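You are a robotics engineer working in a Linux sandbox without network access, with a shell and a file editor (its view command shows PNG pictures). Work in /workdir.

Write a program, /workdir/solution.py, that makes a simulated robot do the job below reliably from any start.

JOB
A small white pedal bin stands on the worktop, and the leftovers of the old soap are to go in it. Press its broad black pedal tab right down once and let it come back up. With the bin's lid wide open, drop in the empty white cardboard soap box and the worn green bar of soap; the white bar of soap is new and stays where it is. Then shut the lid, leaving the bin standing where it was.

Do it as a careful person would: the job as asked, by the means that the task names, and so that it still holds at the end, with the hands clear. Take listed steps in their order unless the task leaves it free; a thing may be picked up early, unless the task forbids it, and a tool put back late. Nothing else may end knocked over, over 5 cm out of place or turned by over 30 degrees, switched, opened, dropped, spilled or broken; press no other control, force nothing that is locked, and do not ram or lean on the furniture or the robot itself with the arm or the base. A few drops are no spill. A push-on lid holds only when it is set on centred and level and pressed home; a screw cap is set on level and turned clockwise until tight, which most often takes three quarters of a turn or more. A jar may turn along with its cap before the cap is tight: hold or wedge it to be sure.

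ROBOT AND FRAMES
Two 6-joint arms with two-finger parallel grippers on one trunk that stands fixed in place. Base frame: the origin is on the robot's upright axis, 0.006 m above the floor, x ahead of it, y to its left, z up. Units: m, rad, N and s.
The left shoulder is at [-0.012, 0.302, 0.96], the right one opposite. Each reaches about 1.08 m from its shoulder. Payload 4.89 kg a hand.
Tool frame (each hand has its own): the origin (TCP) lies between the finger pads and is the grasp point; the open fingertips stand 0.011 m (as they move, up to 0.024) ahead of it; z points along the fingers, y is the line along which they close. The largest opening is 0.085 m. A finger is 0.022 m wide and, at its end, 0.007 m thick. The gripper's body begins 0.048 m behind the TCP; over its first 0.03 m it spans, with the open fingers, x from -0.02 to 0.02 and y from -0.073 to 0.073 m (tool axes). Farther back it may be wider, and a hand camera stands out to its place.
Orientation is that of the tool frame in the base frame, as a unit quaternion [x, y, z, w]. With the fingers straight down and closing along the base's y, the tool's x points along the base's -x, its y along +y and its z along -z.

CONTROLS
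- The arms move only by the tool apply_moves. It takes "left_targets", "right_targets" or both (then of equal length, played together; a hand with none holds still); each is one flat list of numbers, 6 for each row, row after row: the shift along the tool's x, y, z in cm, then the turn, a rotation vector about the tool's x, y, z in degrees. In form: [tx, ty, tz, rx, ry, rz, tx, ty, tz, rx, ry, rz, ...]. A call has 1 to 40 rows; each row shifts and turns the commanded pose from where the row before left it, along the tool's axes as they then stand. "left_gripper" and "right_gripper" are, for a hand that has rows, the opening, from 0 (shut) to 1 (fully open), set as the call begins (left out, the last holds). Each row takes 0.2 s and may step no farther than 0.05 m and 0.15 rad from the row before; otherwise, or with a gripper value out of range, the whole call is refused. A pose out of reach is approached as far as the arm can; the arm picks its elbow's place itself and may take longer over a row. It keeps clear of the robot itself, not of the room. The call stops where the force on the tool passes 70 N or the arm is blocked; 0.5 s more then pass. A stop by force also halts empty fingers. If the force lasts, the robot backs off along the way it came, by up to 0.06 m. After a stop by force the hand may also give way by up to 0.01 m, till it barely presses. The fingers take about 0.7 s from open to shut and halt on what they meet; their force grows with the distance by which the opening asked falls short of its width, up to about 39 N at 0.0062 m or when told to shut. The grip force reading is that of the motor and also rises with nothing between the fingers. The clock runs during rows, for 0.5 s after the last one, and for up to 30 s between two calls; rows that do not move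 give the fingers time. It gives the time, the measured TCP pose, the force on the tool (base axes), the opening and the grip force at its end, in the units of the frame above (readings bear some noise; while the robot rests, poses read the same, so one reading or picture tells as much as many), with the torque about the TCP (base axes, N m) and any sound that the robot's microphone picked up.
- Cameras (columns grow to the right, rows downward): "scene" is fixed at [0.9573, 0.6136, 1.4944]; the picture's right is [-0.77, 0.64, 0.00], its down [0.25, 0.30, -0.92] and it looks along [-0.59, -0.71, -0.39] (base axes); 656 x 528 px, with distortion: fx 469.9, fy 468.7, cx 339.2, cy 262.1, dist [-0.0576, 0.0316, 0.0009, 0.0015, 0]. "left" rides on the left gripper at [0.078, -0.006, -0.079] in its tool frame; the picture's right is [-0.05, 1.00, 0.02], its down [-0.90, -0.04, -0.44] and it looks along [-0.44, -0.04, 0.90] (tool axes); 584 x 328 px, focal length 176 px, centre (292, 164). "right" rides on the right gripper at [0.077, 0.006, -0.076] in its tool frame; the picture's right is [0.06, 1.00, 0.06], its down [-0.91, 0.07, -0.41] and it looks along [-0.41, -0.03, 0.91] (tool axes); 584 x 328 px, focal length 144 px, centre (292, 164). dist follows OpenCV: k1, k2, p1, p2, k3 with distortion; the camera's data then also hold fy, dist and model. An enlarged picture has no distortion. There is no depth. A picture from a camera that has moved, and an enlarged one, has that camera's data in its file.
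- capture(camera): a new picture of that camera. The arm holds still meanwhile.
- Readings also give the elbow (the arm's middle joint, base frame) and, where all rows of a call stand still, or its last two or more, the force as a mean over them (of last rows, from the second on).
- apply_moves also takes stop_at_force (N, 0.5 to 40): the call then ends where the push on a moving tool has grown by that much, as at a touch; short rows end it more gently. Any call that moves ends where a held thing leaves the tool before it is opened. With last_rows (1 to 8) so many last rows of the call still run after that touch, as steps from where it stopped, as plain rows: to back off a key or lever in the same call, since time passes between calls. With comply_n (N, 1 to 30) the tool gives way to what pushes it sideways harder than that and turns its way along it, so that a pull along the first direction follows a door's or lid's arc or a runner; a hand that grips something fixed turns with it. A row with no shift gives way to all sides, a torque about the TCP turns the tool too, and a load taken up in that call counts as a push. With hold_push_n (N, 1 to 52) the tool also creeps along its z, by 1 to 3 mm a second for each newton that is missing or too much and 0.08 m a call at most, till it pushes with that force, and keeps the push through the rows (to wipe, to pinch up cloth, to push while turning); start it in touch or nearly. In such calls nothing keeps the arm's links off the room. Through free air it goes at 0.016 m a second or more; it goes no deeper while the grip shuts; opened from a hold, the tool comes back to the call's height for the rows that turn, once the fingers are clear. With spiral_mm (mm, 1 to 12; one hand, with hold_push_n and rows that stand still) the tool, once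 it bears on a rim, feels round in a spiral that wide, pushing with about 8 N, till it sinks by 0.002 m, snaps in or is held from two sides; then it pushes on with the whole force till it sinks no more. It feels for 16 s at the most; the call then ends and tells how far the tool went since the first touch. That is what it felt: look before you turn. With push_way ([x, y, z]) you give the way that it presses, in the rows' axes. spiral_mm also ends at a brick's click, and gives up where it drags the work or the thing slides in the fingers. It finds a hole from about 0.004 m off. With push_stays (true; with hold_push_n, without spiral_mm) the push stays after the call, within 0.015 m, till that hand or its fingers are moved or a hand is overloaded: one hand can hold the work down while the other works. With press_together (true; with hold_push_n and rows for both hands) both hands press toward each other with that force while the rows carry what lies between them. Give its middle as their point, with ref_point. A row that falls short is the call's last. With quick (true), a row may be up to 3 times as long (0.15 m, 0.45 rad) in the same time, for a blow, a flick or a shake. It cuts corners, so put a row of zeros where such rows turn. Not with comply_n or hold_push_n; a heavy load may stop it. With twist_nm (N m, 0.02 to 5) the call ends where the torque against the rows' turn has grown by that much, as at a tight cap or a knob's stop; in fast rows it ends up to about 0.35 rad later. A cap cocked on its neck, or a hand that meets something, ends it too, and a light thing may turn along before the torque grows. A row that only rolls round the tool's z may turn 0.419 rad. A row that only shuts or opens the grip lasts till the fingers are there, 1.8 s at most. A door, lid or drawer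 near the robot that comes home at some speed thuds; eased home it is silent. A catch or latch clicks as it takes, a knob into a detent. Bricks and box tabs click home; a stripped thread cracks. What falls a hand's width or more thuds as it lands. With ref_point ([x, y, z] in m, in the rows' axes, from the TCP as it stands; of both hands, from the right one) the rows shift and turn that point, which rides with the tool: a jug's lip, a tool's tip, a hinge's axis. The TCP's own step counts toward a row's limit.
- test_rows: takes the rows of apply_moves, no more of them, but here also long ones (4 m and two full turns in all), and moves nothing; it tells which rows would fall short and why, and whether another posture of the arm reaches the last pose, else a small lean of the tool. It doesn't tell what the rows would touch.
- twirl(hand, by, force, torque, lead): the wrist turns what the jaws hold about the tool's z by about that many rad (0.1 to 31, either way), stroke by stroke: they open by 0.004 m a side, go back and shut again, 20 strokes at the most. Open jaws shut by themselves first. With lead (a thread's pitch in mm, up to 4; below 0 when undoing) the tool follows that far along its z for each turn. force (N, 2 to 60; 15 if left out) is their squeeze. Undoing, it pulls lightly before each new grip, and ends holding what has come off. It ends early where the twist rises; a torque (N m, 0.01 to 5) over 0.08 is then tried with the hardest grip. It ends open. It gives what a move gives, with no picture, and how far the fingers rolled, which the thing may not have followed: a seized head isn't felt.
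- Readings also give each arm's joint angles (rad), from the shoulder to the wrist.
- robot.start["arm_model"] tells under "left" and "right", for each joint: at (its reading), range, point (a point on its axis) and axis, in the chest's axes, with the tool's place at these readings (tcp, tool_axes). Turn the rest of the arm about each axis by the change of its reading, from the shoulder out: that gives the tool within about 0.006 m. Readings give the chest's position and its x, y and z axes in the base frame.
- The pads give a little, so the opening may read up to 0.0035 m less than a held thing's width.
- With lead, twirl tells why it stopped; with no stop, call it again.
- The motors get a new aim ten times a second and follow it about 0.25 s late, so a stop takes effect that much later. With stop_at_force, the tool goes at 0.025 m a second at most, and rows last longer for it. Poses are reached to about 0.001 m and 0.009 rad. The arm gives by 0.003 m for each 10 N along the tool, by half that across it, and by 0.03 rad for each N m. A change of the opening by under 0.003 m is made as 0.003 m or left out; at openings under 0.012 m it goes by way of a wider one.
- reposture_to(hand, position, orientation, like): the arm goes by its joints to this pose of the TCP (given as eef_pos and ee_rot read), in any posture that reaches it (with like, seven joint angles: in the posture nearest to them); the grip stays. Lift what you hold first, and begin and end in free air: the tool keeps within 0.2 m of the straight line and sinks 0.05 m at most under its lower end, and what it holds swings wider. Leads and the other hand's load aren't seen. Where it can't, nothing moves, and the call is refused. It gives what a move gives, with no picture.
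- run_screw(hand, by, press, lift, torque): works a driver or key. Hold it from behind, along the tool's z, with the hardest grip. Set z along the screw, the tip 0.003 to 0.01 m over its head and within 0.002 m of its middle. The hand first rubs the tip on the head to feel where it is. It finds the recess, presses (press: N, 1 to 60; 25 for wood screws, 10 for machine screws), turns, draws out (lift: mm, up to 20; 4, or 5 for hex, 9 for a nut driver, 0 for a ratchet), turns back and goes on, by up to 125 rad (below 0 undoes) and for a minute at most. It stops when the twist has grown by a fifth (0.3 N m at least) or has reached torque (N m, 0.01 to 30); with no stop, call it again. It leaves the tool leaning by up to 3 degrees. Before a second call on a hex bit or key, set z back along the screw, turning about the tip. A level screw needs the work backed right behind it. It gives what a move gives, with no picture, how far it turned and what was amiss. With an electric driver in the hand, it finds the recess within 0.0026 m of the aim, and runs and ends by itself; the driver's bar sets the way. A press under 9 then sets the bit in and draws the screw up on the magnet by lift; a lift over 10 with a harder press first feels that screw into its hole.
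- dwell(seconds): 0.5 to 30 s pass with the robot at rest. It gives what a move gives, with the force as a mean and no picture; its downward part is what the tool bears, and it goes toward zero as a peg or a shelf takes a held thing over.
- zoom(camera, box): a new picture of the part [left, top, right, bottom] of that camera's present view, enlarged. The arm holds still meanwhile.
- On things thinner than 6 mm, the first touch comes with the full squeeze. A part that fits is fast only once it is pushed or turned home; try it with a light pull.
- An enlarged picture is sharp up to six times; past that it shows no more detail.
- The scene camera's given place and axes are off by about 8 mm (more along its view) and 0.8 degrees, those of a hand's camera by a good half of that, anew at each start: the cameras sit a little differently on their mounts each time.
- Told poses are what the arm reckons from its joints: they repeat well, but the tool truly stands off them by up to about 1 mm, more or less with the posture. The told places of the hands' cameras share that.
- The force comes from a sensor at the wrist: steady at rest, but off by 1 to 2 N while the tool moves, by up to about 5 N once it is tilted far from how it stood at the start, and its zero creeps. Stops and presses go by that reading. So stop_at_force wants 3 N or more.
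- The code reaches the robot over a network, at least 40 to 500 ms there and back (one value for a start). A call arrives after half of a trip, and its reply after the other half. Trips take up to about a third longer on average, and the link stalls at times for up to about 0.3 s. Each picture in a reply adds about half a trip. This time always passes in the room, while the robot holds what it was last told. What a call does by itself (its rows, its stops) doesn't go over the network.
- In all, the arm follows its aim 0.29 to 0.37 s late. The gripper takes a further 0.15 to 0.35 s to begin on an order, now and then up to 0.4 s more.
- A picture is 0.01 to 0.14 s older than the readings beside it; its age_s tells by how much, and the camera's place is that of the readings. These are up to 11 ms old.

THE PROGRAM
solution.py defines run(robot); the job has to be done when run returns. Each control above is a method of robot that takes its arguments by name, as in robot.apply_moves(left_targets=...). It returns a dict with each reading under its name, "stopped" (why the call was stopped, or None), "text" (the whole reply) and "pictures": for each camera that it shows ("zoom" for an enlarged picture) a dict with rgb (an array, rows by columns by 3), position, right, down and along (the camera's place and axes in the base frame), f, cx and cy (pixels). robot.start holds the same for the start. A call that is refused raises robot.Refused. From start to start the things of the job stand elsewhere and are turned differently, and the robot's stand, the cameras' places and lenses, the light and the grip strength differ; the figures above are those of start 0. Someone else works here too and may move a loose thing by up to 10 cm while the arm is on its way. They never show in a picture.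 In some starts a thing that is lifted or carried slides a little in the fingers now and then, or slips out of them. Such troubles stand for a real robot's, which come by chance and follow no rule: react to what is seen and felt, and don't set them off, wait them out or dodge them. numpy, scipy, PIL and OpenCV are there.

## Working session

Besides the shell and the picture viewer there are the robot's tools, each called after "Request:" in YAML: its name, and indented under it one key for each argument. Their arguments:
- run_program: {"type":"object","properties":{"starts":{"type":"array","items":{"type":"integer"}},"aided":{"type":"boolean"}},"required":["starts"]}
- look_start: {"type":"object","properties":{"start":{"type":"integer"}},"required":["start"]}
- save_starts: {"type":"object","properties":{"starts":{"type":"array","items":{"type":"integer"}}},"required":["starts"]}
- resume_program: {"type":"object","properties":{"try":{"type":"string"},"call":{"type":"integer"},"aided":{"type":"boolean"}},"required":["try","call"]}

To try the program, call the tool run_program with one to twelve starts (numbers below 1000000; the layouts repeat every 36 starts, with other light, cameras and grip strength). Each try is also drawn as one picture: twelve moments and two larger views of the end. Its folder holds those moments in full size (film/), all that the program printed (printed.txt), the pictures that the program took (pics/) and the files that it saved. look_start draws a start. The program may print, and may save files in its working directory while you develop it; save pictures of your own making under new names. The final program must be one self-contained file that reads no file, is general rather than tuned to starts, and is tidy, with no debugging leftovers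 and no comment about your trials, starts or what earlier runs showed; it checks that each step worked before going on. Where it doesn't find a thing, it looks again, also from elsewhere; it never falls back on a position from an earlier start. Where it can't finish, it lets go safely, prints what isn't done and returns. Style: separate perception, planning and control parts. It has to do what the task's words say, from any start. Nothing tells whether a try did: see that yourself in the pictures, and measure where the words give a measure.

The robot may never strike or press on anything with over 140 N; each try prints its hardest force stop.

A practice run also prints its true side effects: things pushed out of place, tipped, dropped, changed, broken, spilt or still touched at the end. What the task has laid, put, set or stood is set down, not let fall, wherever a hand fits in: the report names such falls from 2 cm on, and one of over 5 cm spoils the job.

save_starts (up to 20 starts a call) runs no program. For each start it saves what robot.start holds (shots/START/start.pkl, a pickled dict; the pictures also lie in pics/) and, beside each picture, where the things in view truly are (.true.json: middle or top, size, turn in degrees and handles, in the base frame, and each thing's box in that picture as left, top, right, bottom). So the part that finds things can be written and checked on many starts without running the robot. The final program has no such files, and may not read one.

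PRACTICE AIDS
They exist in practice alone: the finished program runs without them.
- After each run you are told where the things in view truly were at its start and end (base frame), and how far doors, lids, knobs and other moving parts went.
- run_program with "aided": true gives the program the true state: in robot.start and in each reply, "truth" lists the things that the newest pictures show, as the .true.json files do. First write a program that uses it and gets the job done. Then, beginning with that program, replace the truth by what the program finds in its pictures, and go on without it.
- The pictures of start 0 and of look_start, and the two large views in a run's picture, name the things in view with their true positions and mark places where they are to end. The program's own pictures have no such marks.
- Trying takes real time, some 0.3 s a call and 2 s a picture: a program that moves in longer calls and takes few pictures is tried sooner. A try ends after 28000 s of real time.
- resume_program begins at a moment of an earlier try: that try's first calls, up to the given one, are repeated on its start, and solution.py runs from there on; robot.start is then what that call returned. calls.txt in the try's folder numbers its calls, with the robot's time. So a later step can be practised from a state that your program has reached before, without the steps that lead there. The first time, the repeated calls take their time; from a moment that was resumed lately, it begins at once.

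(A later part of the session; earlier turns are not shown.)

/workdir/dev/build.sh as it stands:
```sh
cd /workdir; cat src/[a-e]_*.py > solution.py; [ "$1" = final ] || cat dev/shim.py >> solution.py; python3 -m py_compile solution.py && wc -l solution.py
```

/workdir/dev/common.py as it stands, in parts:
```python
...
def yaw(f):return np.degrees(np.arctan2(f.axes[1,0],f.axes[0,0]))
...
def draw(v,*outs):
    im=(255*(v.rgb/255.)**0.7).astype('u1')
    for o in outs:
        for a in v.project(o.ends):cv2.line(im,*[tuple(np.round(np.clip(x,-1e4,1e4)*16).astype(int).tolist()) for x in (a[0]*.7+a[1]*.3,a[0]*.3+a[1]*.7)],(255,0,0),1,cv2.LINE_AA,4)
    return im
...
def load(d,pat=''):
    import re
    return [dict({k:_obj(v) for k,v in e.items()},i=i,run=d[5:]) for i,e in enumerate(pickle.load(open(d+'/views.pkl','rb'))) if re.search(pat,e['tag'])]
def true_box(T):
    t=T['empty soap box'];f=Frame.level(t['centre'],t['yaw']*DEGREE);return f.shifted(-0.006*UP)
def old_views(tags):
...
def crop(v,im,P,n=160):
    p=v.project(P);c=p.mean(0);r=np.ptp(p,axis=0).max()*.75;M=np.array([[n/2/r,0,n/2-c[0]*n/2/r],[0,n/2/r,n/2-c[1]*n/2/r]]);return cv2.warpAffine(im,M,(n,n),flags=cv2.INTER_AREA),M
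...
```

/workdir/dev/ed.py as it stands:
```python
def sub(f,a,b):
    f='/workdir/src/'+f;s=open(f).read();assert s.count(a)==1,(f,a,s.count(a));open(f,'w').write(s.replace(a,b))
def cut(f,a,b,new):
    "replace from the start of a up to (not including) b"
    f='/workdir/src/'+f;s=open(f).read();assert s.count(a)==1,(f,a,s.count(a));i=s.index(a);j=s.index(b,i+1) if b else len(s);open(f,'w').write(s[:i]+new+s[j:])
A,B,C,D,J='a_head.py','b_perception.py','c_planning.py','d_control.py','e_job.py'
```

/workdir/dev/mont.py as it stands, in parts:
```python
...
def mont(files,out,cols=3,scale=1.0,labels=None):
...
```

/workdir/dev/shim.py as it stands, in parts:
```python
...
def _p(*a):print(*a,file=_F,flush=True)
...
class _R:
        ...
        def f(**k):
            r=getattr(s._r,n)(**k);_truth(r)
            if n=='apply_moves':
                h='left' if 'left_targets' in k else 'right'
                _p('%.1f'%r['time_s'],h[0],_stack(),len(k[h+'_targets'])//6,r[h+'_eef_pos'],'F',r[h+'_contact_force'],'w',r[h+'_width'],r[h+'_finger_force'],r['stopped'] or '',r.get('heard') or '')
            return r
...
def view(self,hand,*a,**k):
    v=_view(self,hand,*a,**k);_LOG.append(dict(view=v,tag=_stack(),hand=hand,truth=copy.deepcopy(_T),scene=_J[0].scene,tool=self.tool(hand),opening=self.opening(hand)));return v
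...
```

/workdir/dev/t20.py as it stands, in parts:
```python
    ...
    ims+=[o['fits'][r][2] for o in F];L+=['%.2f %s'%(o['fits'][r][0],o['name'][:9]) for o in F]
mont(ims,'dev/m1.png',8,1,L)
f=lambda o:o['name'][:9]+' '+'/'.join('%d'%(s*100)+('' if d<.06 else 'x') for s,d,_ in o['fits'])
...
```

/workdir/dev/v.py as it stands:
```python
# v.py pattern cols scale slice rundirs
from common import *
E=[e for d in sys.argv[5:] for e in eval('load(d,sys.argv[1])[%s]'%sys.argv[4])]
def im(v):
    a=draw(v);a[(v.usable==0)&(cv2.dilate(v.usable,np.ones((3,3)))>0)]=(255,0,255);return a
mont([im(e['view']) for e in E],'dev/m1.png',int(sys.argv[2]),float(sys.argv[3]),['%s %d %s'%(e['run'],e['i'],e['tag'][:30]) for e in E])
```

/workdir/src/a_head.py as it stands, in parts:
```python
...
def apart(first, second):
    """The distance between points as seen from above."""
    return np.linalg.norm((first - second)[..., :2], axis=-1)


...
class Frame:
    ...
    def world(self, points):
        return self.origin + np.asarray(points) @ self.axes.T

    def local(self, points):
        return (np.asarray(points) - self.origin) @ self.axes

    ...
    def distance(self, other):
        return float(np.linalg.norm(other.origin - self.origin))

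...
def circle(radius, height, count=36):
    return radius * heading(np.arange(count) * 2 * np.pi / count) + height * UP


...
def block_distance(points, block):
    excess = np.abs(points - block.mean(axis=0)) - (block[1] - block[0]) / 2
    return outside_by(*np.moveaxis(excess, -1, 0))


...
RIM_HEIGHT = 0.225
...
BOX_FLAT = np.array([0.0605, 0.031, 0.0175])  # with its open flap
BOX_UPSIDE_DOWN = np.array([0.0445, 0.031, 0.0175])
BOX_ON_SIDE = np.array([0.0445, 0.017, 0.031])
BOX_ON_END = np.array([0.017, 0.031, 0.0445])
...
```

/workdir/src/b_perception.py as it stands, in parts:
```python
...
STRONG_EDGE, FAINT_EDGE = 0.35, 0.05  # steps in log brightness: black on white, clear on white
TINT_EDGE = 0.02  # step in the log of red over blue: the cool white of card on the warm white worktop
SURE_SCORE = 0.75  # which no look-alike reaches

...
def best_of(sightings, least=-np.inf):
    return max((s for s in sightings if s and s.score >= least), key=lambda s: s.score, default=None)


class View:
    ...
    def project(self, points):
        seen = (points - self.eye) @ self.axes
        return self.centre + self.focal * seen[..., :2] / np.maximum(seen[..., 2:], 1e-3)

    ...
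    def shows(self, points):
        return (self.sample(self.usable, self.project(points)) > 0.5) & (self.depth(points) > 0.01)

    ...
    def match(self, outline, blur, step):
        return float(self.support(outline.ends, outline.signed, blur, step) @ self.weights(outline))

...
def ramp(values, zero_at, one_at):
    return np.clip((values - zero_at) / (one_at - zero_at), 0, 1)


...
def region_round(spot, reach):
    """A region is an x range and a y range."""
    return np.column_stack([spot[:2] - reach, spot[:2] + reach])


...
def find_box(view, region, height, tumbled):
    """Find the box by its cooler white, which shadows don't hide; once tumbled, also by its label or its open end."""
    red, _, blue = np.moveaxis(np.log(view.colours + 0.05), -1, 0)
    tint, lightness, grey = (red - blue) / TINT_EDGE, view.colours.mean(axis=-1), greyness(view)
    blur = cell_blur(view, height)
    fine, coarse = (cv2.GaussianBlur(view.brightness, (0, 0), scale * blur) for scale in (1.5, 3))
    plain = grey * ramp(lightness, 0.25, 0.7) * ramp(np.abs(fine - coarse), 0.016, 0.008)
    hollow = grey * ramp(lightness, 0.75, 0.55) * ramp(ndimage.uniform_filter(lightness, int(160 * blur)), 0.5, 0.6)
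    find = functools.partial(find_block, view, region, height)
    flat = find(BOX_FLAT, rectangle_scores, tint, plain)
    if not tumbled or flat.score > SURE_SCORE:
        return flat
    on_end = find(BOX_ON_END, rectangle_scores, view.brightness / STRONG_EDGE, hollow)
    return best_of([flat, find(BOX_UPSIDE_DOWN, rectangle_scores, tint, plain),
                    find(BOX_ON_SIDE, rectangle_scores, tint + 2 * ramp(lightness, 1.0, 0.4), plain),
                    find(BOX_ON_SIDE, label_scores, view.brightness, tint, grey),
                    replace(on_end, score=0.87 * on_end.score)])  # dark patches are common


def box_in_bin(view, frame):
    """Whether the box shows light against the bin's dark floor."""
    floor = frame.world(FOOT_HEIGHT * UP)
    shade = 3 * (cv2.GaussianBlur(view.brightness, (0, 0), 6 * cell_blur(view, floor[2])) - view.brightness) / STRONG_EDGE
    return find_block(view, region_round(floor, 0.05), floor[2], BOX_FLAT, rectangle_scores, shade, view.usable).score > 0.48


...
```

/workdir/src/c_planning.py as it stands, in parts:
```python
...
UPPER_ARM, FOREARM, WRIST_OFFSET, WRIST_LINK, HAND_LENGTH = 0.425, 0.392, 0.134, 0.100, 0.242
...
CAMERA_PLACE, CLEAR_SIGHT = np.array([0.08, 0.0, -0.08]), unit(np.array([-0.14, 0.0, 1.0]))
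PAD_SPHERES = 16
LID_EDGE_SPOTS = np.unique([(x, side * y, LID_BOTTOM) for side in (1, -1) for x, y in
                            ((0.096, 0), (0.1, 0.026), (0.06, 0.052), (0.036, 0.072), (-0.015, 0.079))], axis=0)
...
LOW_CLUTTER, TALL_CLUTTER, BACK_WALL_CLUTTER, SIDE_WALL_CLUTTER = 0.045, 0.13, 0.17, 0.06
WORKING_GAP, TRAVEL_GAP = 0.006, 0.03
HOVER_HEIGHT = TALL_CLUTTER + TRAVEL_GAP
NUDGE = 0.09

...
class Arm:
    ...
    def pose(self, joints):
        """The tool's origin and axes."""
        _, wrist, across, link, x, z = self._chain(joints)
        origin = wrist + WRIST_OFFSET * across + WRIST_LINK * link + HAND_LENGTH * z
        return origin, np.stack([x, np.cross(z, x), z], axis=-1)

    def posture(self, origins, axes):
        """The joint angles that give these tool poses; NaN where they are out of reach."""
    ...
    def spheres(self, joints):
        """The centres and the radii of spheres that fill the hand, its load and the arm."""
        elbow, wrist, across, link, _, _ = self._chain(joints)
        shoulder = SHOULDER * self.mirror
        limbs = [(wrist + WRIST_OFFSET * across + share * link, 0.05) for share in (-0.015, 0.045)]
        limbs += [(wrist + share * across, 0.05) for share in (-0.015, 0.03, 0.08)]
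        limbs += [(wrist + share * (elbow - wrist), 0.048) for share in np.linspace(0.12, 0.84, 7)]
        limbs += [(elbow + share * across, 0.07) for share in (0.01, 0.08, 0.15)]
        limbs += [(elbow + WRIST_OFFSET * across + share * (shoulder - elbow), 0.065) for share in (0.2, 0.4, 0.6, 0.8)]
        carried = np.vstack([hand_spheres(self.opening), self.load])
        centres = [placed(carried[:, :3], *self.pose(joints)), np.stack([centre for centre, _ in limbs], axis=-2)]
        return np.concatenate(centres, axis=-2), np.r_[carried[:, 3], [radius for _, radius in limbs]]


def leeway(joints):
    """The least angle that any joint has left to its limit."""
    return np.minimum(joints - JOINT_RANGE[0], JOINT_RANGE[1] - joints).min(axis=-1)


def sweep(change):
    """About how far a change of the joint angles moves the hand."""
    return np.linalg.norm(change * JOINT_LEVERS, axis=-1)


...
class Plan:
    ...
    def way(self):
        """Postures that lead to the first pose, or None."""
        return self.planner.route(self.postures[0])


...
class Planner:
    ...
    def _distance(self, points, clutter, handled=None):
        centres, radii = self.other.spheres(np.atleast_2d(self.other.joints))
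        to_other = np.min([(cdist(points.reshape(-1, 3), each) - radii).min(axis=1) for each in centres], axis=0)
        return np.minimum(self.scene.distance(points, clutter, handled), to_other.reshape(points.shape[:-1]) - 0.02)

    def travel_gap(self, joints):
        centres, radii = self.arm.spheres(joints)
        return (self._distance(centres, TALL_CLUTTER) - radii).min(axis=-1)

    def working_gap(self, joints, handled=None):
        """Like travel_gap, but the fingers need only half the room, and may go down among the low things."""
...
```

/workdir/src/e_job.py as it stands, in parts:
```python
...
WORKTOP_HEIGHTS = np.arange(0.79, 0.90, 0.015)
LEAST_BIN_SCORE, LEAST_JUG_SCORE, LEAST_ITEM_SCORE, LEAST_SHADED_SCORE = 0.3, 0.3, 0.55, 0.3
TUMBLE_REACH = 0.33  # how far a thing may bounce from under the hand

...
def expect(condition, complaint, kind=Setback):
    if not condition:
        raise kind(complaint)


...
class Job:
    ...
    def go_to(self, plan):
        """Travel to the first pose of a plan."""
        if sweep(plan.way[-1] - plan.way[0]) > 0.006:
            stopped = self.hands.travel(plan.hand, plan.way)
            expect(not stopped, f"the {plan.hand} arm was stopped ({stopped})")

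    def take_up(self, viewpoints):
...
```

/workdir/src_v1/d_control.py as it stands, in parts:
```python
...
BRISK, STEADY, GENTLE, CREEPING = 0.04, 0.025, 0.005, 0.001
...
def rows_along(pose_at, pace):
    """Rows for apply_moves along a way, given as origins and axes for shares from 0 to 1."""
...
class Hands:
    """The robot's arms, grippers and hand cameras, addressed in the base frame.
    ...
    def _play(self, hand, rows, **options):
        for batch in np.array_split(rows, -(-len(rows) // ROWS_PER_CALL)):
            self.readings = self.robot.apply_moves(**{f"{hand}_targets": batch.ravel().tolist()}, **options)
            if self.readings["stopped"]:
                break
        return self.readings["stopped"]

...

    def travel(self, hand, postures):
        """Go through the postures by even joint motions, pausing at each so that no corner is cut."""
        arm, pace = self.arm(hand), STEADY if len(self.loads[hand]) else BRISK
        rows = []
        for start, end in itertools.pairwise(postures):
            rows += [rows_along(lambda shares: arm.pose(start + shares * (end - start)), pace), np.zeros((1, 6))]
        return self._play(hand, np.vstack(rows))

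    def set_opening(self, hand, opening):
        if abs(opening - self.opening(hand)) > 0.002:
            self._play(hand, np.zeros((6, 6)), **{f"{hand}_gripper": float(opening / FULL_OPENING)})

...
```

```bash
cd /workdir; cat > dev/t23.py <<'E'
from common import *
import common
R=[];_fb=find_block
def fb(*a):
    s=_fb(*a);R.append(s);return replace(s,score=0)
common.find_block=fb;ims=[];L=[]
for d in sys.argv[1:]:
  n=0
  for e in load(d,'sight'):
    t=e['truth']['empty soap box'];v=e['view'];c=np.array(t['centre'])
    if t['tilt']<20 or not v.shows(c[None]).all() or c[2]<0.8 or n>2 or apart(c,e['scene'].bin.origin)<0.09:continue
    n+=1;R.clear();find_box(v,region_round(c,.15),e['scene'].height,True)
    print(d[5:],e['i'],t['tilt'],'dz%.0f'%((c[2]-e['scene'].height)*1e3),' '.join('%.2f(%2.0f)'%(s.score,apart(s.frame.origin,c)*1e3) for s in R))
    ims.append(crop(v,draw(v),c+circle(.07,0),200)[0]);L.append('%s %d'%(d[-2:],e['i']))
mont(ims,'dev/m1.png',6,1,L)
E
OMP_NUM_THREADS=1 python3 dev/t23.py runs/01[5-9]_start*
```

```text
015_start39 17 90 dz29 0.29(137) 0.28(140) 0.32(151) 0.30(93) 0.64(19)
015_start39 18 90 dz29 0.19(125) 0.44(52) 0.24(129) 0.27(122) 0.83(18)
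015_start39 19 90 dz29 0.23(127) 0.41(153) 0.25(159) 0.29(96) 0.78(20)
015_start40 17 174 dz15 0.74( 2) 0.33(169) 0.44(15) 0.41(17) 0.07(128)
015_start40 18 174 dz15 0.80( 3) 0.43(174) 0.44(17) 0.42(14) 0.07(76)
015_start40 19 174 dz15 0.47( 2) 0.33(41) 0.48(11) 0.44(185) 0.30(140)
016_start46 10 90 dz61 0.25(119) 0.68( 7) 0.23(107) 0.31(154) 0.10(31)
016_start46 11 90 dz61 0.21(191) 0.72( 8) 0.21(176) 0.26(164) 0.12(168)
016_start46 12 90 dz61 0.21(186) 0.89( 2) 0.23(166) 0.24(178) 0.07(61)
017_start41 10 162 dz29 0.49( 2) 0.24(45) 0.38(26) 0.45(29) 0.30(173)
017_start41 11 162 dz29 0.38( 6) 0.24(44) 0.47(14) 0.67(23) 0.34(147)
017_start41 12 162 dz29 0.63( 8) 0.53(204) 0.46(22) 0.42(29) 0.00(275)
017_start42 10 90 dz59 0.26(112) 0.84( 2) 0.24(149) 0.43(73) 0.10(33)
017_start42 11 90 dz59 0.25(189) 0.75( 7) 0.27(91) 0.43(81) 0.23(33)
017_start42 12 90 dz59 0.24(176) 0.85( 7) 0.25(164) 0.29(140) 0.09(56)
017_start53 10 174 dz18 0.63(12) 0.36(38) 0.76(16) 0.53(18) 0.31(75)
017_start53 11 174 dz18 0.56(12) 0.25(141) 0.81(18) 0.48(18) 0.00(275)
017_start53 12 174 dz18 0.42(16) 0.35(54) 0.73(16) 0.51(12) 0.00(275)
018_start40 20 90 dz58 0.16(152) 0.49( 5) 0.14(152) 0.26(161) 0.11(41)
018_start40 21 90 dz58 0.17(83) 0.55(35) 0.17(171) 0.19(101) 0.33(37)
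018_start40 22 90 dz58 0.23(132) 0.68( 7) 0.22(159) 0.26(102) 0.26(144)
018_start41 20 90 dz30 0.26(118) 0.46(32) 0.36(26) 0.90(14) 0.14(131)
018_start41 21 90 dz30 0.27(168) 0.53(26) 0.25(22) 0.68(13) 0.32(176)
018_start41 22 90 dz30 0.34(15) 0.29(117) 0.39(11) 0.57(14) 0.15(125)
018_start55 19 174 dz39 0.22(39) 0.21(117) 0.20(33) 0.29(151) 0.14(78)
018_start55 20 174 dz39 0.21(22) 0.37(111) 0.24(149) 0.38(150) 0.27(140)
018_start55 21 174 dz39 0.23(162) 0.52(136) 0.22(152) 0.30(157) 0.28(61)
019_start44 22 174 dz16 0.31( 5) 0.35(156) 0.45(17) 0.77(16) 0.28(154)
019_start44 23 174 dz16 0.56( 8) 0.29(79) 0.65(17) 0.79(21) 0.22(153)
019_start44 24 174 dz16 0.48(29) 0.40(47) 0.69(15) 0.80(14) 0.25(140)
019_start45 16 174 dz16 0.44( 3) 0.32(50) 0.74(13) 0.49( 9) 0.00(275)
019_start45 17 174 dz16 0.70( 7) 0.19(103) 0.92(15) 0.48(16) 0.00(275)
019_start45 18 174 dz16 0.63(11) 0.39(46) 0.63(11) 0.61(24) 0.29(86)
```

View /workdir/dev/m1.png

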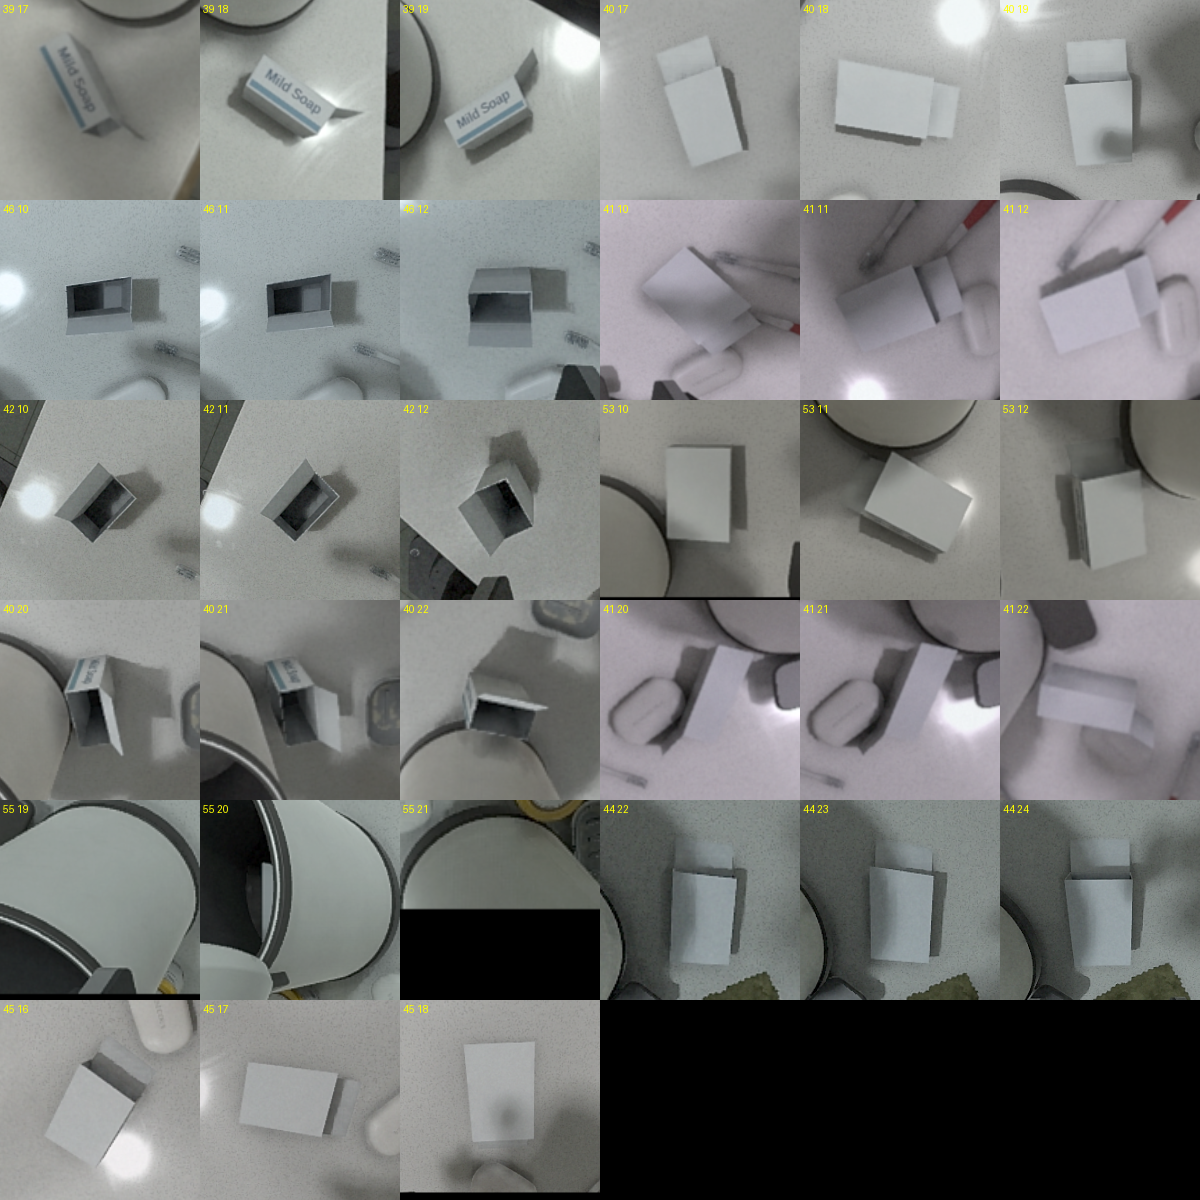

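```bash
cd /workdir/dev; python3 - <<'E'
from ed import *
cut(B,"    on_end = find(BOX_ON_END,","\n\ndef box_in_bin",'''    broad = best_of([flat, find(BOX_UPSIDE_DOWN, rectangle_scores, tint, plain)])
    narrow = find(BOX_ON_SIDE, rectangle_scores, tint + 2 * ramp(lightness, 1.0, 0.4), plain)
    if broad.score >= LEAST_ITEM_SCORE and broad.frame.distance(narrow.frame) < BOX_FLAT[0]:
        narrow = None  # it is only a strip of the broad face, marked off by a shadow
    on_end = find(BOX_ON_END, rectangle_scores, view.brightness / STRONG_EDGE, hollow)
    return best_of([broad, narrow, find(BOX_ON_SIDE, label_scores, view.brightness, tint, grey),
                    replace(on_end, score=0.87 * on_end.score)])  # dark patches are common
''')
sub(J,"LEAST_BIN_SCORE, LEAST_JUG_SCORE, LEAST_ITEM_SCORE, LEAST_SHADED_SCORE = 0.3, 0.3, 0.55, 0.3\n","")
sub(B,"SURE_SCORE = 0.75","LEAST_BIN_SCORE, LEAST_JUG_SCORE, LEAST_ITEM_SCORE, LEAST_SHADED_SCORE = 0.3, 0.3, 0.55, 0.3\nSURE_SCORE = 0.75")
E
cd ..; grep -n -A22 "^def find_box" src/b_perception.py | tail -12;  OMP_NUM_THREADS=1 python3 dev/v.py lid_angle 3 0.8 0:3 runs/019_start44
```

```text
449-        return flat
450-    broad = best_of([flat, find(BOX_UPSIDE_DOWN, rectangle_scores, tint, plain)])
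451-    narrow = find(BOX_ON_SIDE, rectangle_scores, tint + 2 * ramp(lightness, 1.0, 0.4), plain)
452-    if broad.score >= LEAST_ITEM_SCORE and broad.frame.distance(narrow.frame) < BOX_FLAT[0]:
453-        narrow = None  # it is only a strip of the broad face, marked off by a shadow
454-    on_end = find(BOX_ON_END, rectangle_scores, view.brightness / STRONG_EDGE, hollow)
455-    return best_of([broad, narrow, find(BOX_ON_SIDE, label_scores, view.brightness, tint, grey),
456-                    replace(on_end, score=0.87 * on_end.score)])  # dark patches are common
457-
458-
459-def box_in_bin(view, frame):
460-    """Whether the box shows light against the bin's dark floor."""
```

View /workdir/dev/m1.png

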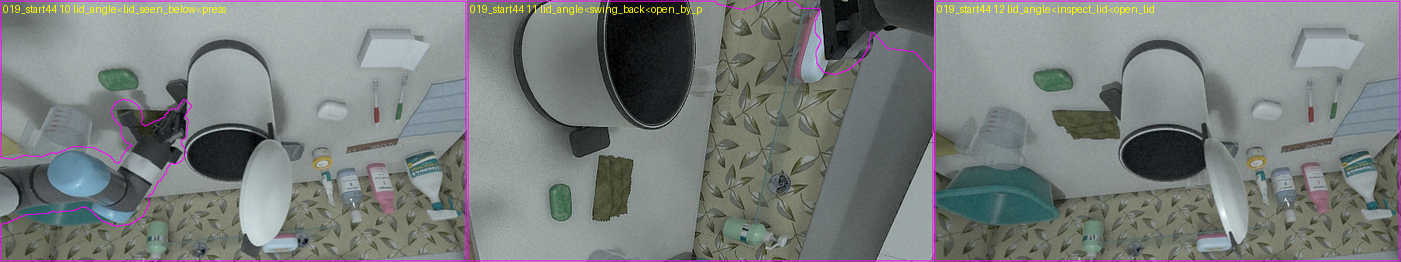

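```bash
cd /workdir; sed -n 18,34p runs/019_start44/trace.txt | cut -c1-190; cat > /tmp/a.py <<'E'
import sys;sys.path.insert(0,'/workdir/dev')
from common import *
e=load('runs/019_start44','lid_angle')[1];v=e['view'];s=e['scene'];print(s.bin.origin,yaw(s.bin),e['hand'],v.eye,s.bin.local(v.eye),v.size,v.focal,v.centre)
print(v.project(s.bin.world([-0.04, 0, RIM_HEIGHT])),e['tool'])
E
python3 /tmp/a.py
```

```text
   LID 68.5 true 68.2 pedal 6.5 binerr [2.3 1.6 1.5]
86.0 l set_opening<open_by_pedal<open_lid 6 [0.2578, 0.0241, 1.3765] F [0.8, -1.0, 0.1] w 0.0 26.7  
88.7 l travel<go_to<open_by_pedal 10 [0.5023, -0.1192, 1.2757] F [-0.1, -1.6, 0.3] w 0.0 27.1  
92.6 l move<feel<open_by_pedal 16 [0.5299, -0.0668, 1.2591] F [0.4, -1.3, -0.7] w 0.0 26.9  
94.8 r move<open_by_pedal<open_lid 8 [0.5944, -0.1899, 0.9207] F [-0.2, 0.1, 0.0] w 0.0 28.2  
96.7 r move<open_by_pedal<open_lid 6 [0.607, -0.2704, 1.0417] F [0.0, 0.5, -0.1] w 0.0 28.5  
101.4 r travel<go_to<swing_back 23 [0.1058, -0.2202, 0.9671] F [1.3, 0.1, 2.3] w 0.0 28.1  
106.5 r travel<go_to<swing_back 22 [0.2725, -0.2091, 1.306] F [0.3, -0.9, -0.5] w 0.0 28.1  
111.2 l move<feel<swing_back 20 [0.5152, 0.0215, 1.2807] F [0.4, -1.1, -0.1] w 0.0 27.0  
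115.4 l move<swing_back<open_by_pedal 10 [0.5219, -0.0231, 1.2746] F [0.5, -0.1, 0.0] w 0.0 27.5  
   LID None true 94.0 pedal -0.0 binerr [2.3 1.6 1. ]
124.6 l move<swing_back<open_by_pedal 6 [0.5034, -0.1192, 1.2768] F [0.4, -1.2, -0.1] w 0.0 26.8  
129.4 l travel<go_to<take_up 20 [0.5302, 0.3188, 1.4188] F [1.2, -1.4, -0.2] w 0.0 27.0  
135.2 r travel<go_to<take_up 25 [0.4262, -0.4472, 1.3832] F [-0.2, 0.4, 0.5] w 0.0 28.2  
142.7 l travel<go_to<take_up 16 [0.2582, 0.0256, 1.3747] F [0.8, -1.1, 0.2] w 0.0 26.6  
   LID 93.5 true 94.0 pedal -0.0 binerr [2.3 1.6 1. ]
146.1 l set_opening<look_for<hover_over 6 [0.2581, 0.0255, 1.3748] F [1.3, -1.4, 0.2] w 0.0851 0.1  
[ 0.56834466 -0.06236996  0.84301133] -80.42182082453608 right [ 0.2225568  -0.13226986  1.36735433] [ 0.0113887  -0.35259826  0.524343  ] [584 328] 343.4 [205.2 317.7]
[230.97655351  16.06587911] Frame(origin=array([ 0.2726, -0.209 ,  1.3058]), axes=array([[ 0.04127166,  0.71956438,  0.69319821],
       [ 0.99902977, -0.01904846, -0.03970729],
       [-0.0153676 ,  0.69416443, -0.7196524 ]]))
```

```bash
cd /workdir; ls runs/019_start44; grep -n -E "10[01]\.|106\." runs/019_start44/calls.txt | cut -c1-400; python3 - <<'E'
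import glob,re
# lowest x of travels
R=[]
for f in glob.glob('runs/01[2-9]*/trace.txt'):
    for l in open(f):
        m=re.match(r'(\S+) (\w) (travel\S+) (\d+) \[(.*?)\]',l)
        if m:R.append((int(m[4]),f[5:-10],m[1],m[3],eval(m[5])))
print(len(R));print(sorted(R,key=lambda r:r[4][0])[:8]);print(sorted(R)[-8:])
E
```

```text
calls.txt
film
film.png
pics
printed.txt
solution.py
trace.txt
views.pkl
34:34 101.4 s apply_moves
35:35 106.5 s apply_moves
1425
[(23, '019_start44', '101.4', 'travel<go_to<swing_back', (0.1058, -0.2202, 0.9671)), (20, '015_start43', '352.1', 'travel<go_to<take_up', (0.1352, -0.0465, 1.1724)), (24, '012_start6', '72.5', 'travel<go_to<look_from', (0.1408, 0.0416, 1.1916)), (7, '015_start43', '356.1', 'travel<go_to<take_up', (0.1479, -0.1521, 1.1392)), (20, '015_start37', '341.0', 'travel<go_to<take_up', (0.1516, -0.0682, 1.1913)), (21, '013_start11', '81.4', 'travel<go_to<swing_back', (0.1573, -0.0865, 1.3135)), (25, '014_start15', '76.2', 'travel<go_to<swing_back', (0.1835, 0.0052, 1.2443)), (24, '013_start8', '110.3', 'travel<go_to<swing_back', (0.1841, -0.0797, 1.2705))]
[(35, '016_start47', '61.0', 'travel<go_to<take_up', (0.5338, 0.3201, 1.1033)), (35, '018_start50', '374.7', 'travel<go_to<hover_over', (0.7464, -0.122, 1.024)), (36, '019_start45', '270.3', 'travel<go_to<take_up', (0.834, -0.1516, 1.0875)), (38, '018_start41', '240.9', 'travel<go_to<hover_over', (0.7176, 0.2236, 1.0219)), (38, '018_start41', '294.4', 'travel<go_to<hover_over', (0.7187, 0.2244, 1.0202)), (38, '018_start41', '347.6', 'travel<go_to<hover_over', (0.7177, 0.2236, 1.022)), (38, '018_start41', '400.8', 'travel<go_to<hover_over', (0.7181, 0.2249, 1.0216)), (38, '019_start48', '197.6', 'travel<go_to<take_up', (0.7566, 0.2111, 1.2158))]
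```

View /workdir/start0/pics/000_scene.png

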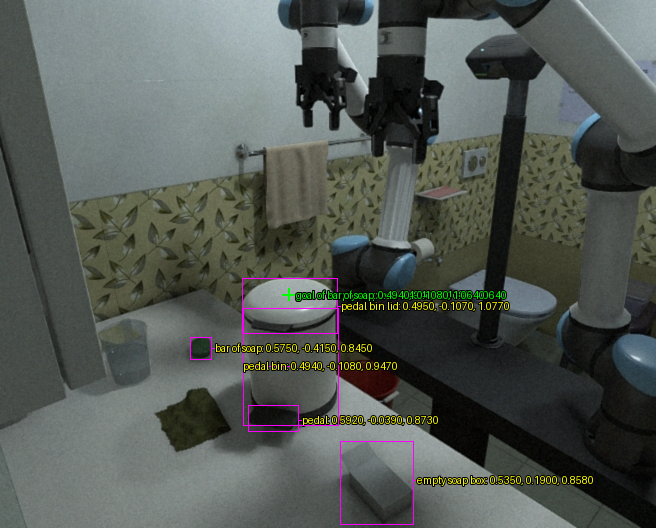

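```bash
cd /workdir; python3 - <<'E'
import json,numpy as np,cv2
c=json.load(open('start0/pics/000_scene.json'));print(c.keys())
K=np.array([[c['f'],0,c['cx']],[0,c['fy'],c['cy']],[0,0,1]]);A=np.column_stack([c['right'],c['down'],c['along']]);o=np.array(c['position'])
def ray(p):
    u=cv2.undistortPoints(np.array([[p]],float),K,np.array(c['dist']))[0,0];return A@np.r_[u,1]
def at(p,ax,v):r=ray(p);return (o+r*(v-o[ax])/r[ax]).round(3)
print('mast foot',at((487,340),1,0),'top',at((516,85),1,0),'head front',at((465,62),1,0),at((468,62),1,-.05),'head top',at((505,35),1,0),'head back',at((545,62),1,0.05))
z=at((487,340),1,0)[2]
print('beam front',at((400,358),2,z),at((560,462),2,z),'back',at((560,345),2,z),'left base',at((630,455),2,z),'right base',at((385,305),2,z))
E
```

```text
dict_keys(['position', 'right', 'down', 'along', 'f', 'cx', 'cy', 'fy', 'dist', 'model', 'age_s'])
mast foot [-0.099  0.     0.77 ] top [-0.072  0.     1.458] head front [0.126 0.    1.505] [ 0.048 -0.05   1.506] head top [-0.004  0.     1.56 ] head back [-0.094  0.05   1.508]
beam front [ 0.158 -0.098  0.77 ] [0.177 0.359 0.77 ] back [-0.235  0.149  0.77 ] left base [0.05  0.442 0.77 ] right base [-0.025 -0.339  0.77 ]
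```

```bash
cd /workdir/dev; python3 - <<'E'
from ed import *
sub(C,'''PAD_SPHERES = 16
''','''PAD_SPHERES, UPPER_ARM_SPHERES, ARM_SPHERES = 16, 6, 21  # the first and the last of an arm's spheres
TRUNK = np.array([[[-0.24, -0.6, 0.0], [0.17, 0.6, 0.8]], [[-0.12, -0.03, 0.8], [-0.04, 0.03, 1.45]],
                  [[-0.12, -0.08, 1.45], [0.09, 0.08, 1.58]]])  # the beam, the mast and the head
''')
sub(C,'''        limbs += [(elbow + WRIST_OFFSET * across + share * (shoulder - elbow), 0.065) for share in (0.2, 0.4, 0.6, 0.8)]
''','''        limbs += [(elbow + WRIST_OFFSET * across + fifths / 5 * (shoulder - elbow), 0.065) for fifths in range(1, 6)]
        limbs += [(np.broadcast_to(shoulder, elbow.shape), 0.075)]
''')
sub(C,'''    def travel_gap(self, joints):
        centres, radii = self.arm.spheres(joints)
        return (self._distance(centres, TALL_CLUTTER) - radii).min(axis=-1)
''','''    def travel_gap(self, joints):
        """The least room that the arm has in each posture."""
        centres, radii = self.arm.spheres(joints)
        return np.minimum((self._distance(centres, TALL_CLUTTER) - radii).min(axis=-1), body_gap(centres, radii))
''')
sub(C,'''def leeway(joints):''','''def body_gap(centres, radii):
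    """The least room between an arm's spheres and the trunk, or between its hand and its upper arm."""
    hand, upper_arm = np.s_[:-ARM_SPHERES], np.s_[-UPPER_ARM_SPHERES:]
    distances = np.min([block_distance(centres, block) for block in TRUNK], axis=0)
    to_arm = np.linalg.norm(centres[..., hand, None, :] - centres[..., None, upper_arm, :], axis=-1) - radii[upper_arm]
    distances[..., hand] = np.minimum(distances[..., hand], to_arm.min(axis=-1))
    return (distances - radii).min(axis=-1) - ROBOT_GAP


def leeway(joints):''')
sub(C,"WORKING_GAP, TRAVEL_GAP = 0.006, 0.03\n","WORKING_GAP, TRAVEL_GAP = 0.006, 0.03\nROBOT_GAP = 0.02  # left on top of these between the robot's own parts\n")
sub(C,"        return np.minimum(self.scene.distance(points, clutter, handled), to_other.reshape(points.shape[:-1]) - 0.02)",
"        to_room = self.scene.distance(points, clutter, handled)\n        return np.minimum(to_room, to_other.reshape(to_room.shape) - ROBOT_GAP)")
cut(D,"    def travel(self","    def set_opening",'''    def travel(self, hand, posture):
        """Go to a posture by an even motion of the joints."""
        arm, pace = self.arm(hand), STEADY if len(self.loads[hand]) else BRISK
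        rows = rows_along(lambda shares: arm.pose(arm.joints + shares * (posture - arm.joints)), pace)
        return self._play(hand, rows) or ("it fell short" if sweep(self.arm(hand).joints - posture) > 0.025 else None)

''')
sub(J,'''        if sweep(plan.way[-1] - plan.way[0]) > 0.006:
            stopped = self.hands.travel(plan.hand, plan.way)
            expect(not stopped, f"the {plan.hand} arm was stopped ({stopped})")
''','''        for start, end in itertools.pairwise(plan.way):
            if sweep(end - start) > 0.006:
                stopped = self.hands.travel(plan.hand, end)
                expect(not stopped, f"the {plan.hand} arm was stopped ({stopped})")
''')
E
cat >> shim.py <<'E'
_tv=Hands.travel
def _travel(self,hand,p):
    r=_tv(self,hand,p);e=sweep(self.arm(hand).joints-p)
    if e>0.008:_p('   SIGHT MISS %.3f'%e,self.readings['text'][:200].replace('\n',' '))
    return r
Hands.travel=_travel
E
cd ..; grep -n -B2 -A9 "def travel(" src/d_control.py; cat dev/t21.py; cat dev/faults.py
```

```text
77-        return self.move(hand, [self.tool(hand).shifted(by)], pace, **options)
78-
79:    def travel(self, hand, posture):
80-        """Go to a posture by an even motion of the joints."""
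81-        arm, pace = self.arm(hand), STEADY if len(self.loads[hand]) else BRISK
82-        rows = rows_along(lambda shares: arm.pose(arm.joints + shares * (posture - arm.joints)), pace)
83-        return self._play(hand, rows) or ("it fell short" if sweep(self.arm(hand).joints - posture) > 0.025 else None)
84-
85-    def set_opening(self, hand, opening):
86-        if abs(opening - self.opening(hand)) > 0.002:
87-            self._play(hand, np.zeros((6, 6)), **{f"{hand}_gripper": float(opening / FULL_OPENING)})
88-
from t5 import *
from collections import Counter
C=Counter()
for k in eval(sys.argv[1]):
    j,rng,out=layout(k);h=j.hands
    if abs(yaw(j.scene.bin))<40:continue
    j.stand_by(*HANDS);j.scene=replace(j.scene,lid_angle=LID_WIDE_OPEN)
    for half,hd in((BOX_FLAT,'left'),(SOAP_HALF,'right'))*2:
        b=np.radians(rng.uniform(70,150))*SIDE[hd];yw=rng.uniform(0,3.14);gap=rng.uniform(0,.03);r=.1
        while 1:
            f=Frame.level(j.scene.bin.origin+r*heading(b)+half[2]*UP,yw);r+=.002
            if j.scene.distance(f.world(grid(*[np.linspace(-a,a,7) for a in half[:2]],[0])),-1).min()>gap:break
        if j.scene.worktop.local(f.origin)[0]<.01:continue
        th=Sighting(f,1,half)
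        r='grasp' if any(j.planner(q).alone().grasp(th) for q in HANDS) else 'nudge' if any(j.planner(q).nudge(th) for q in HANDS) else 'none'
        C[hd,r]+=1
        if r=='none':print(out,hd,j.scene.bin.local(f.origin).round(2)[:2],round((np.degrees(yw-b))%180),round(gap*1e3))
print(C)


# ---- DEV FAULTS ----
import os,random
_rng=random.Random(os.urandom(4));_done=set()
_sw=Job.swing_back
def _swb(self,swing,check):
    if 'lid' in _MODES and 'lid' not in _done:
        _done.add('lid');self.note_lid(LID_WIDE_OPEN);self.go_to(check);self.hands.move(swing.hand,swing.poses[1::-1]);raise Setback('INJECTED lid')
    return _sw(self,swing,check)
Job.swing_back=_swb
_di=Job.drop_in
def _drop(self,hand):
    key='box' if not self.fell_at else 'soap' if self.hands.opening(hand)<.055 and self.hands.opening(hand)>.042 else 'box'
    if 'near' in _MODES and key not in _done and self.hands.grips(hand):
        _done.add(key);pl=self.planner(hand);w=choose(pl.drop(),'x').way;P=np.vstack([np.linspace(a,b,40) for a,b in zip(w,w[1:])]);r=_rng.uniform(.07,.17)
        k=int(np.argmax(apart(pl.arm.pose(P)[0],self.scene.bin.origin)<r));self.hands.travel(hand,np.vstack([w[:k//40+1],P[k]]));_p('   SIGHT INJECT',round(r,3));self.hands.release(hand);self.hands.loads[hand]=pl.arm.load;return
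    return _di(self,hand)
Job.drop_in=_drop
_ho=Job.hover_over
def _hov(self,item):
    if 'nudge' in _MODES and ('n',item) not in _done:
        _done.add(('n',item));self.nudge(item,self.last_seen[item])
    return _ho(self,item)
Job.hover_over=_hov
```

```bash
cd /workdir/dev; python3 - <<'E'
from ed import *
cut(D,"    def travel(self","    def set_opening",'''    def travel(self, hand, postures):
        """Go through the postures by even motions of the joints."""
        pace = STEADY if len(self.loads[hand]) else BRISK
        for posture in postures[1:]:
            arm = self.arm(hand)
            rows = rows_along(lambda shares: arm.pose(arm.joints + shares * (posture - arm.joints)), pace)
            if self._play(hand, rows) or sweep(self.arm(hand).joints - posture) > 0.025:
                return self.readings["stopped"] or "it fell short"
        return None

''')
sub(J,'''        for start, end in itertools.pairwise(plan.way):
            if sweep(end - start) > 0.006:
                stopped = self.hands.travel(plan.hand, end)
                expect(not stopped, f"the {plan.hand} arm was stopped ({stopped})")
''','''        if sweep(plan.way[-1] - plan.way[0]) > 0.006:
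            stopped = self.hands.travel(plan.hand, plan.way)
            expect(not stopped, f"the {plan.hand} arm was stopped ({stopped})")
''')
E
sed -i 's/joints-p)$/joints-p[-1])/' shim.py; cd ..; cat dev/t5.py
```

```text
# offline planning test over many bin poses: t5.py seed n
from common import *
def arm_at(h,p):
    a=Arm(h,np.zeros(6),0.085,NO_LOAD);return replace(a,joints=a.posture(np.multiply(p,[1,SIDE[h],1]),turn(UP,np.pi)@FINGERS_DOWN))
class H:
    def __init__(s):s.a={h:arm_at(h,SURVEY_PLACES[0]) for h in HANDS};s.log=[]
    def arm(s,h):return s.a[h]
    def travel(s,h,P):s.log.append('%d:%.1f'%(len(P)-2,sweep(np.diff(P,axis=0)).sum()));s.set(h,joints=P[-1])
    def set(s,h,**k):s.a[h]=replace(s.a[h],**k)
    def set_opening(s,h,o):s.set(h,opening=o)
def layout(k):
    rng=np.random.default_rng(k)
    fx=rng.uniform(.32,.42);x=min(.70,fx+rng.uniform(.11,.33));y=rng.uniform(-.17,.12);yw=rng.uniform(-180,180);z=rng.uniform(.83,.85)
    j=Job.__new__(Job);j.hands=H();j.scene=Scene(Frame.level([fx,rng.uniform(-.09,.01),z],rng.uniform(-.1,.1)),.75,.78,Frame.level([x,y,z],yw*DEGREE))
    return j,rng,'%d: %.2f %.2f %4d '%(k,x,y,yw)
if __name__=='__main__':
  for k in eval(sys.argv[1]):
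    j,rng,out=layout(k);h=j.hands;z=j.scene.height;t=time.time();exec(open('/workdir/dev/t5_body.py').read())
```

```bash
cd /workdir; export OMP_NUM_THREADS=1; cat dev/t5_body.py | head -30; time (timeout 540 python3 -u dev/t5.py "range(0,30)" > /tmp/a.txt & timeout 540 python3 -u dev/t5.py "range(30,60)" > /tmp/b.txt; wait); cat /tmp/a.txt /tmp/b.txt | wc -l; head -3 /tmp/a.txt; grep -i -E "room|fail" /tmp/a.txt /tmp/b.txt
```

```text
try:
    j.stand_by(*HANDS);p,w,s,c=plan_opening(map(j.planner,HANDS));P,Q=p.hand,s.hand;out+='press %s c%.1f swing c%.1f t%.0f '%(P[0],p.cost,s.cost,time.time()-t);slow=time.time()-t>15 or p.cost>2.2 or s.cost>2
    h.set(P,opening=0,joints=c.postures[0]);h.set(Q,opening=0,joints=s.postures[0]);j.scene=replace(j.scene,lid_angle=LID_WIDE_OPEN)
    for half,hd in((BOX_FLAT,'left'),(SOAP_HALF,'right')):
        while 1:
            f=Frame.level(j.scene.worktop.world([rng.uniform(.04,.25),0.04+SIDE[hd]*rng.uniform(.09,.52),half[2]]),rng.uniform(0,6.3))
            if f.distance(j.scene.bin)>.18 and np.linalg.norm(j.scene.bin.local(f.origin)-[.12,0,0])>.11:break
        th=Sighting(f,1,half);hd=j.hand_for(th);out+='item '
        j.go_to(choose(j.planner(OTHER[hd]).stand_by(),'sb'));h.set(hd,opening=.085);j.go_to(choose(j.planner(hd).look(f.origin,.36),'look'));g=choose(j.planner(hd).grasp(th),'grasp');j.go_to(g);h.set(hd,load=load_spheres(th,g.poses[-1]),opening=2*half[1])
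        out+='drop ';d=choose(j.planner(hd).drop(),'drop');j.go_to(d);h.set(hd,load=NO_LOAD,opening=.08)
        j.go_to(choose(j.planner(hd).look(j.scene.bin.world(0.04*UP),0.4,UP,8),'lookin'))
    out+='shut ';j.stand_by(*HANDS)
    s=choose([pl for q in HANDS for pl in j.planner(q).swing(np.linspace(LID_WIDE_OPEN,LID_ON_PEDAL,4),LID_EDGE_SPOTS)],'shut');h.set(s.hand,opening=0);j.go_to(s);choose(j.planner(s.hand).watch_lid(),'watch')
    if slow:print(out[:-26],flush=True)
except Setback as e:print(out+'FAIL '+str(e),flush=True)
0
real	6m26.989s
user	11m17.719s
sys	0m57.806s
```

```bash
cd /workdir; bash dev/build.sh; cat dev/faults.py >> solution.py; echo "_MODES={'nudge'}" >> solution.py
```

```text
1767 solution.py
```

Request:
run_program:
  starts: [44,73,76]
  aided: true

```text
start 44: the program ran to its end; ended at 265 s after 104 calls; force stops 0; side effects: none; picture: runs/020_start44/film.png
truly, at the start (base frame, m): pedal middle [0.587, -0.182, 0.881], turned to -0.0 degrees (shut 0.0, open 6.0); pedal bin lid middle [0.566, -0.065, 1.085], turned to -0.0 degrees (shut 0.0, open 94.0); empty soap box middle [0.542, 0.296, 0.866], turned 80.0 degrees; pedal bin middle [0.566, -0.064, 0.955], turned 10.0 degrees; bar of soap middle [0.516, -0.303, 0.853], turned -94.0 degrees
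truly, at the end (base frame, m): pedal middle [0.586, -0.182, 0.881], turned to -0.0 degrees (shut 0.0, open 6.0); pedal bin lid middle [0.566, -0.065, 1.085], turned to -0.0 degrees (shut 0.0, open 94.0); empty soap box middle [0.584, -0.06, 0.89], turned 23.0 degrees; pedal bin middle [0.566, -0.064, 0.955], turned 10.0 degrees; bar of soap middle [0.518, -0.107, 0.891], turned -51.0 degrees
truly, parts that move: pedal turns from 0 (shut) to 6 (open) degrees: -0 at the start, -0 to 6.5 on the way, -0 at the end; pedal bin lid turns from 0 (shut) to 94 (open) degrees: -0 at the start, -0 to 94 on the way, -0 at the end; top left wash counter drawer slides from 0 (shut) to 605 (open) mm: 0 at the start, 0 to 0 on the way, 0 at the end; second left wash counter drawer slides from 0 (shut) to 605 (open) mm: 0 at the start, 0 to 0 on the way, 0 at the end; left wash counter cupboard door turns from 0 (shut) to 94 (open) degrees: 0 at the start, 0 to 0 on the way, 0 at the end; third left wash counter drawer slides from 0 (shut) to 605 (open) mm: 0 at the start, 0 to 0 on the way, 0 at the end; conditioner bottle flip lid turns from 0 (shut) to 150 (open) degrees: -0 at the start, -0 to -0 on the way, -0 at the end; right wash counter cupboard door turns from 0 (shut) to 94 (open) degrees: 0 at the start, 0 to 0 on the way, 0 at the end
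The soap box and the green soap are in the bin, and its lid is shut.
cpu 29 pics 26

start 73: the program ran to its end; ended at 255 s after 100 calls; force stops 0; side effects: none; picture: runs/020_start73/film.png
truly, at the start (base frame, m): pedal middle [0.352, -0.072, 0.878], turned to -0.0 degrees (shut 0.0, open 6.0); pedal bin lid middle [0.469, -0.09, 1.082], turned to -0.0 degrees (shut 0.0, open 94.0); empty soap box middle [0.42, 0.259, 0.862], turned 82.0 degrees; pedal bin middle [0.471, -0.09, 0.951], turned -99.0 degrees; bar of soap middle [0.374, -0.485, 0.85], turned 59.0 degrees
truly, at the end (base frame, m): pedal middle [0.352, -0.072, 0.878], turned to -0.0 degrees (shut 0.0, open 6.0); pedal bin lid middle [0.469, -0.09, 1.082], turned to -0.0 degrees (shut 0.0, open 94.0); empty soap box middle [0.45, -0.075, 0.886], turned 51.0 degrees; pedal bin middle [0.471, -0.09, 0.951], turned -99.0 degrees; bar of soap middle [0.493, -0.124, 0.874], turned 27.0 degrees
truly, parts that move: pedal turns from 0 (shut) to 6 (open) degrees: -0 at the start, -0 to 6.5 on the way, -0 at the end; pedal bin lid turns from 0 (shut) to 94 (open) degrees: -0 at the start, -0 to 94 on the way, -0 at the end; right wash counter cupboard door turns from 0 (shut) to 94 (open) degrees: 0 at the start, 0 to 0 on the way, 0 at the end; left wash counter cupboard door turns from 0 (shut) to 94 (open) degrees: 0 at the start, 0 to 0 on the way, 0 at the end; top left wash counter drawer slides from 0 (shut) to 605 (open) mm: 0 at the start, 0 to 0 on the way, 0 at the end; second left wash counter drawer slides from 0 (shut) to 605 (open) mm: 0 at the start, 0 to 0 on the way, 0 at the end; top right wash counter drawer slides from 0 (shut) to 605 (open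) mm: 0 at the start, 0 to 0 on the way, 0 at the end; second right wash counter drawer slides from 0 (shut) to 605 (open) mm: -0 at the start, -0 to -0 on the way, -0 at the end
The soap box and the green soap are in the bin, and its lid is shut.
cpu 31 pics 26

start 76: the program crashed; ended at 114 s after 44 calls; force stops 0; side effects: none; picture: runs/020_start76/film.png
truly, at the start (base frame, m): pedal middle [0.553, 0.031, 0.87], turned to -0.0 degrees (shut 0.0, open 6.0); pedal bin lid middle [0.665, 0.07, 1.074], turned to -0.0 degrees (shut 0.0, open 94.0); empty soap box middle [0.551, 0.536, 0.855], turned -114.0 degrees; pedal bin middle [0.666, 0.07, 0.944], turned -71.0 degrees; bar of soap middle [0.55, -0.194, 0.842], turned 178.0 degrees
truly, at the end (base frame, m): pedal middle [0.553, 0.031, 0.87], turned to -0.0 degrees (shut 0.0, open 6.0); pedal bin lid middle [0.776, 0.108, 1.155], turned to 94.0 degrees (shut 0.0, open 94.0); empty soap box middle [0.551, 0.536, 0.855], turned -114.0 degrees; pedal bin middle [0.666, 0.07, 0.944], turned -71.0 degrees; bar of soap middle [0.55, -0.194, 0.842], turned 178.0 degrees
truly, parts that move: pedal turns from 0 (shut) to 6 (open) degrees: -0 at the start, -0 to 6.5 on the way, -0 at the end; pedal bin lid turns from 0 (shut) to 94 (open) degrees: -0 at the start, -0 to 94 on the way, 94 at the end; right wash counter cupboard door turns from 0 (shut) to 94 (open) degrees: 0 at the start, 0 to 0 on the way, 0 at the end
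cpu 17 pics 12
Traceback (most recent call last):
  File "solution.py", line 1749, in run
    try:_run(_R(robot))
        ~~~~^^^^^^^^^^^
  File "solution.py", line 1697, in run
    persist(step, tries)
    ~~~~~~~^^^^^^^^^^^^^
  File "solution.py", line 1331, in persist
    return step()
  File "solution.py", line 1660, in throw_away
    grasp = self.pick_up(item)
  File "solution.py", line 1619, in pick_up
    grasp = self.hover_over(item)
  File "solution.py", line 1790, in _hov
    _done.add(('n',item));self.nudge(item,self.last_seen[item])
                          ~~~~~~~~~~^^^^^^^^^^^^^^^^^^^^^^^^^^^
  File "solution.py", line 1590, in nudge
    nudge = choose([plan for hand in HANDS for plan in self.planner(hand).nudge(thing)], f"get at {item.name}")
                                                       ~~~~~~~~~~~~~~~~~~~~~~~~^^^^^^^
  File "solution.py", line 1129, in nudge
    axes, leans = leaning(thing.frame, range(-45, 46, 15), range(-30, 31, 15), range(0, 360, 90))
                          ^^^^^^^^^^^
AttributeError: 'NoneType' object has no attribute 'frame'
```

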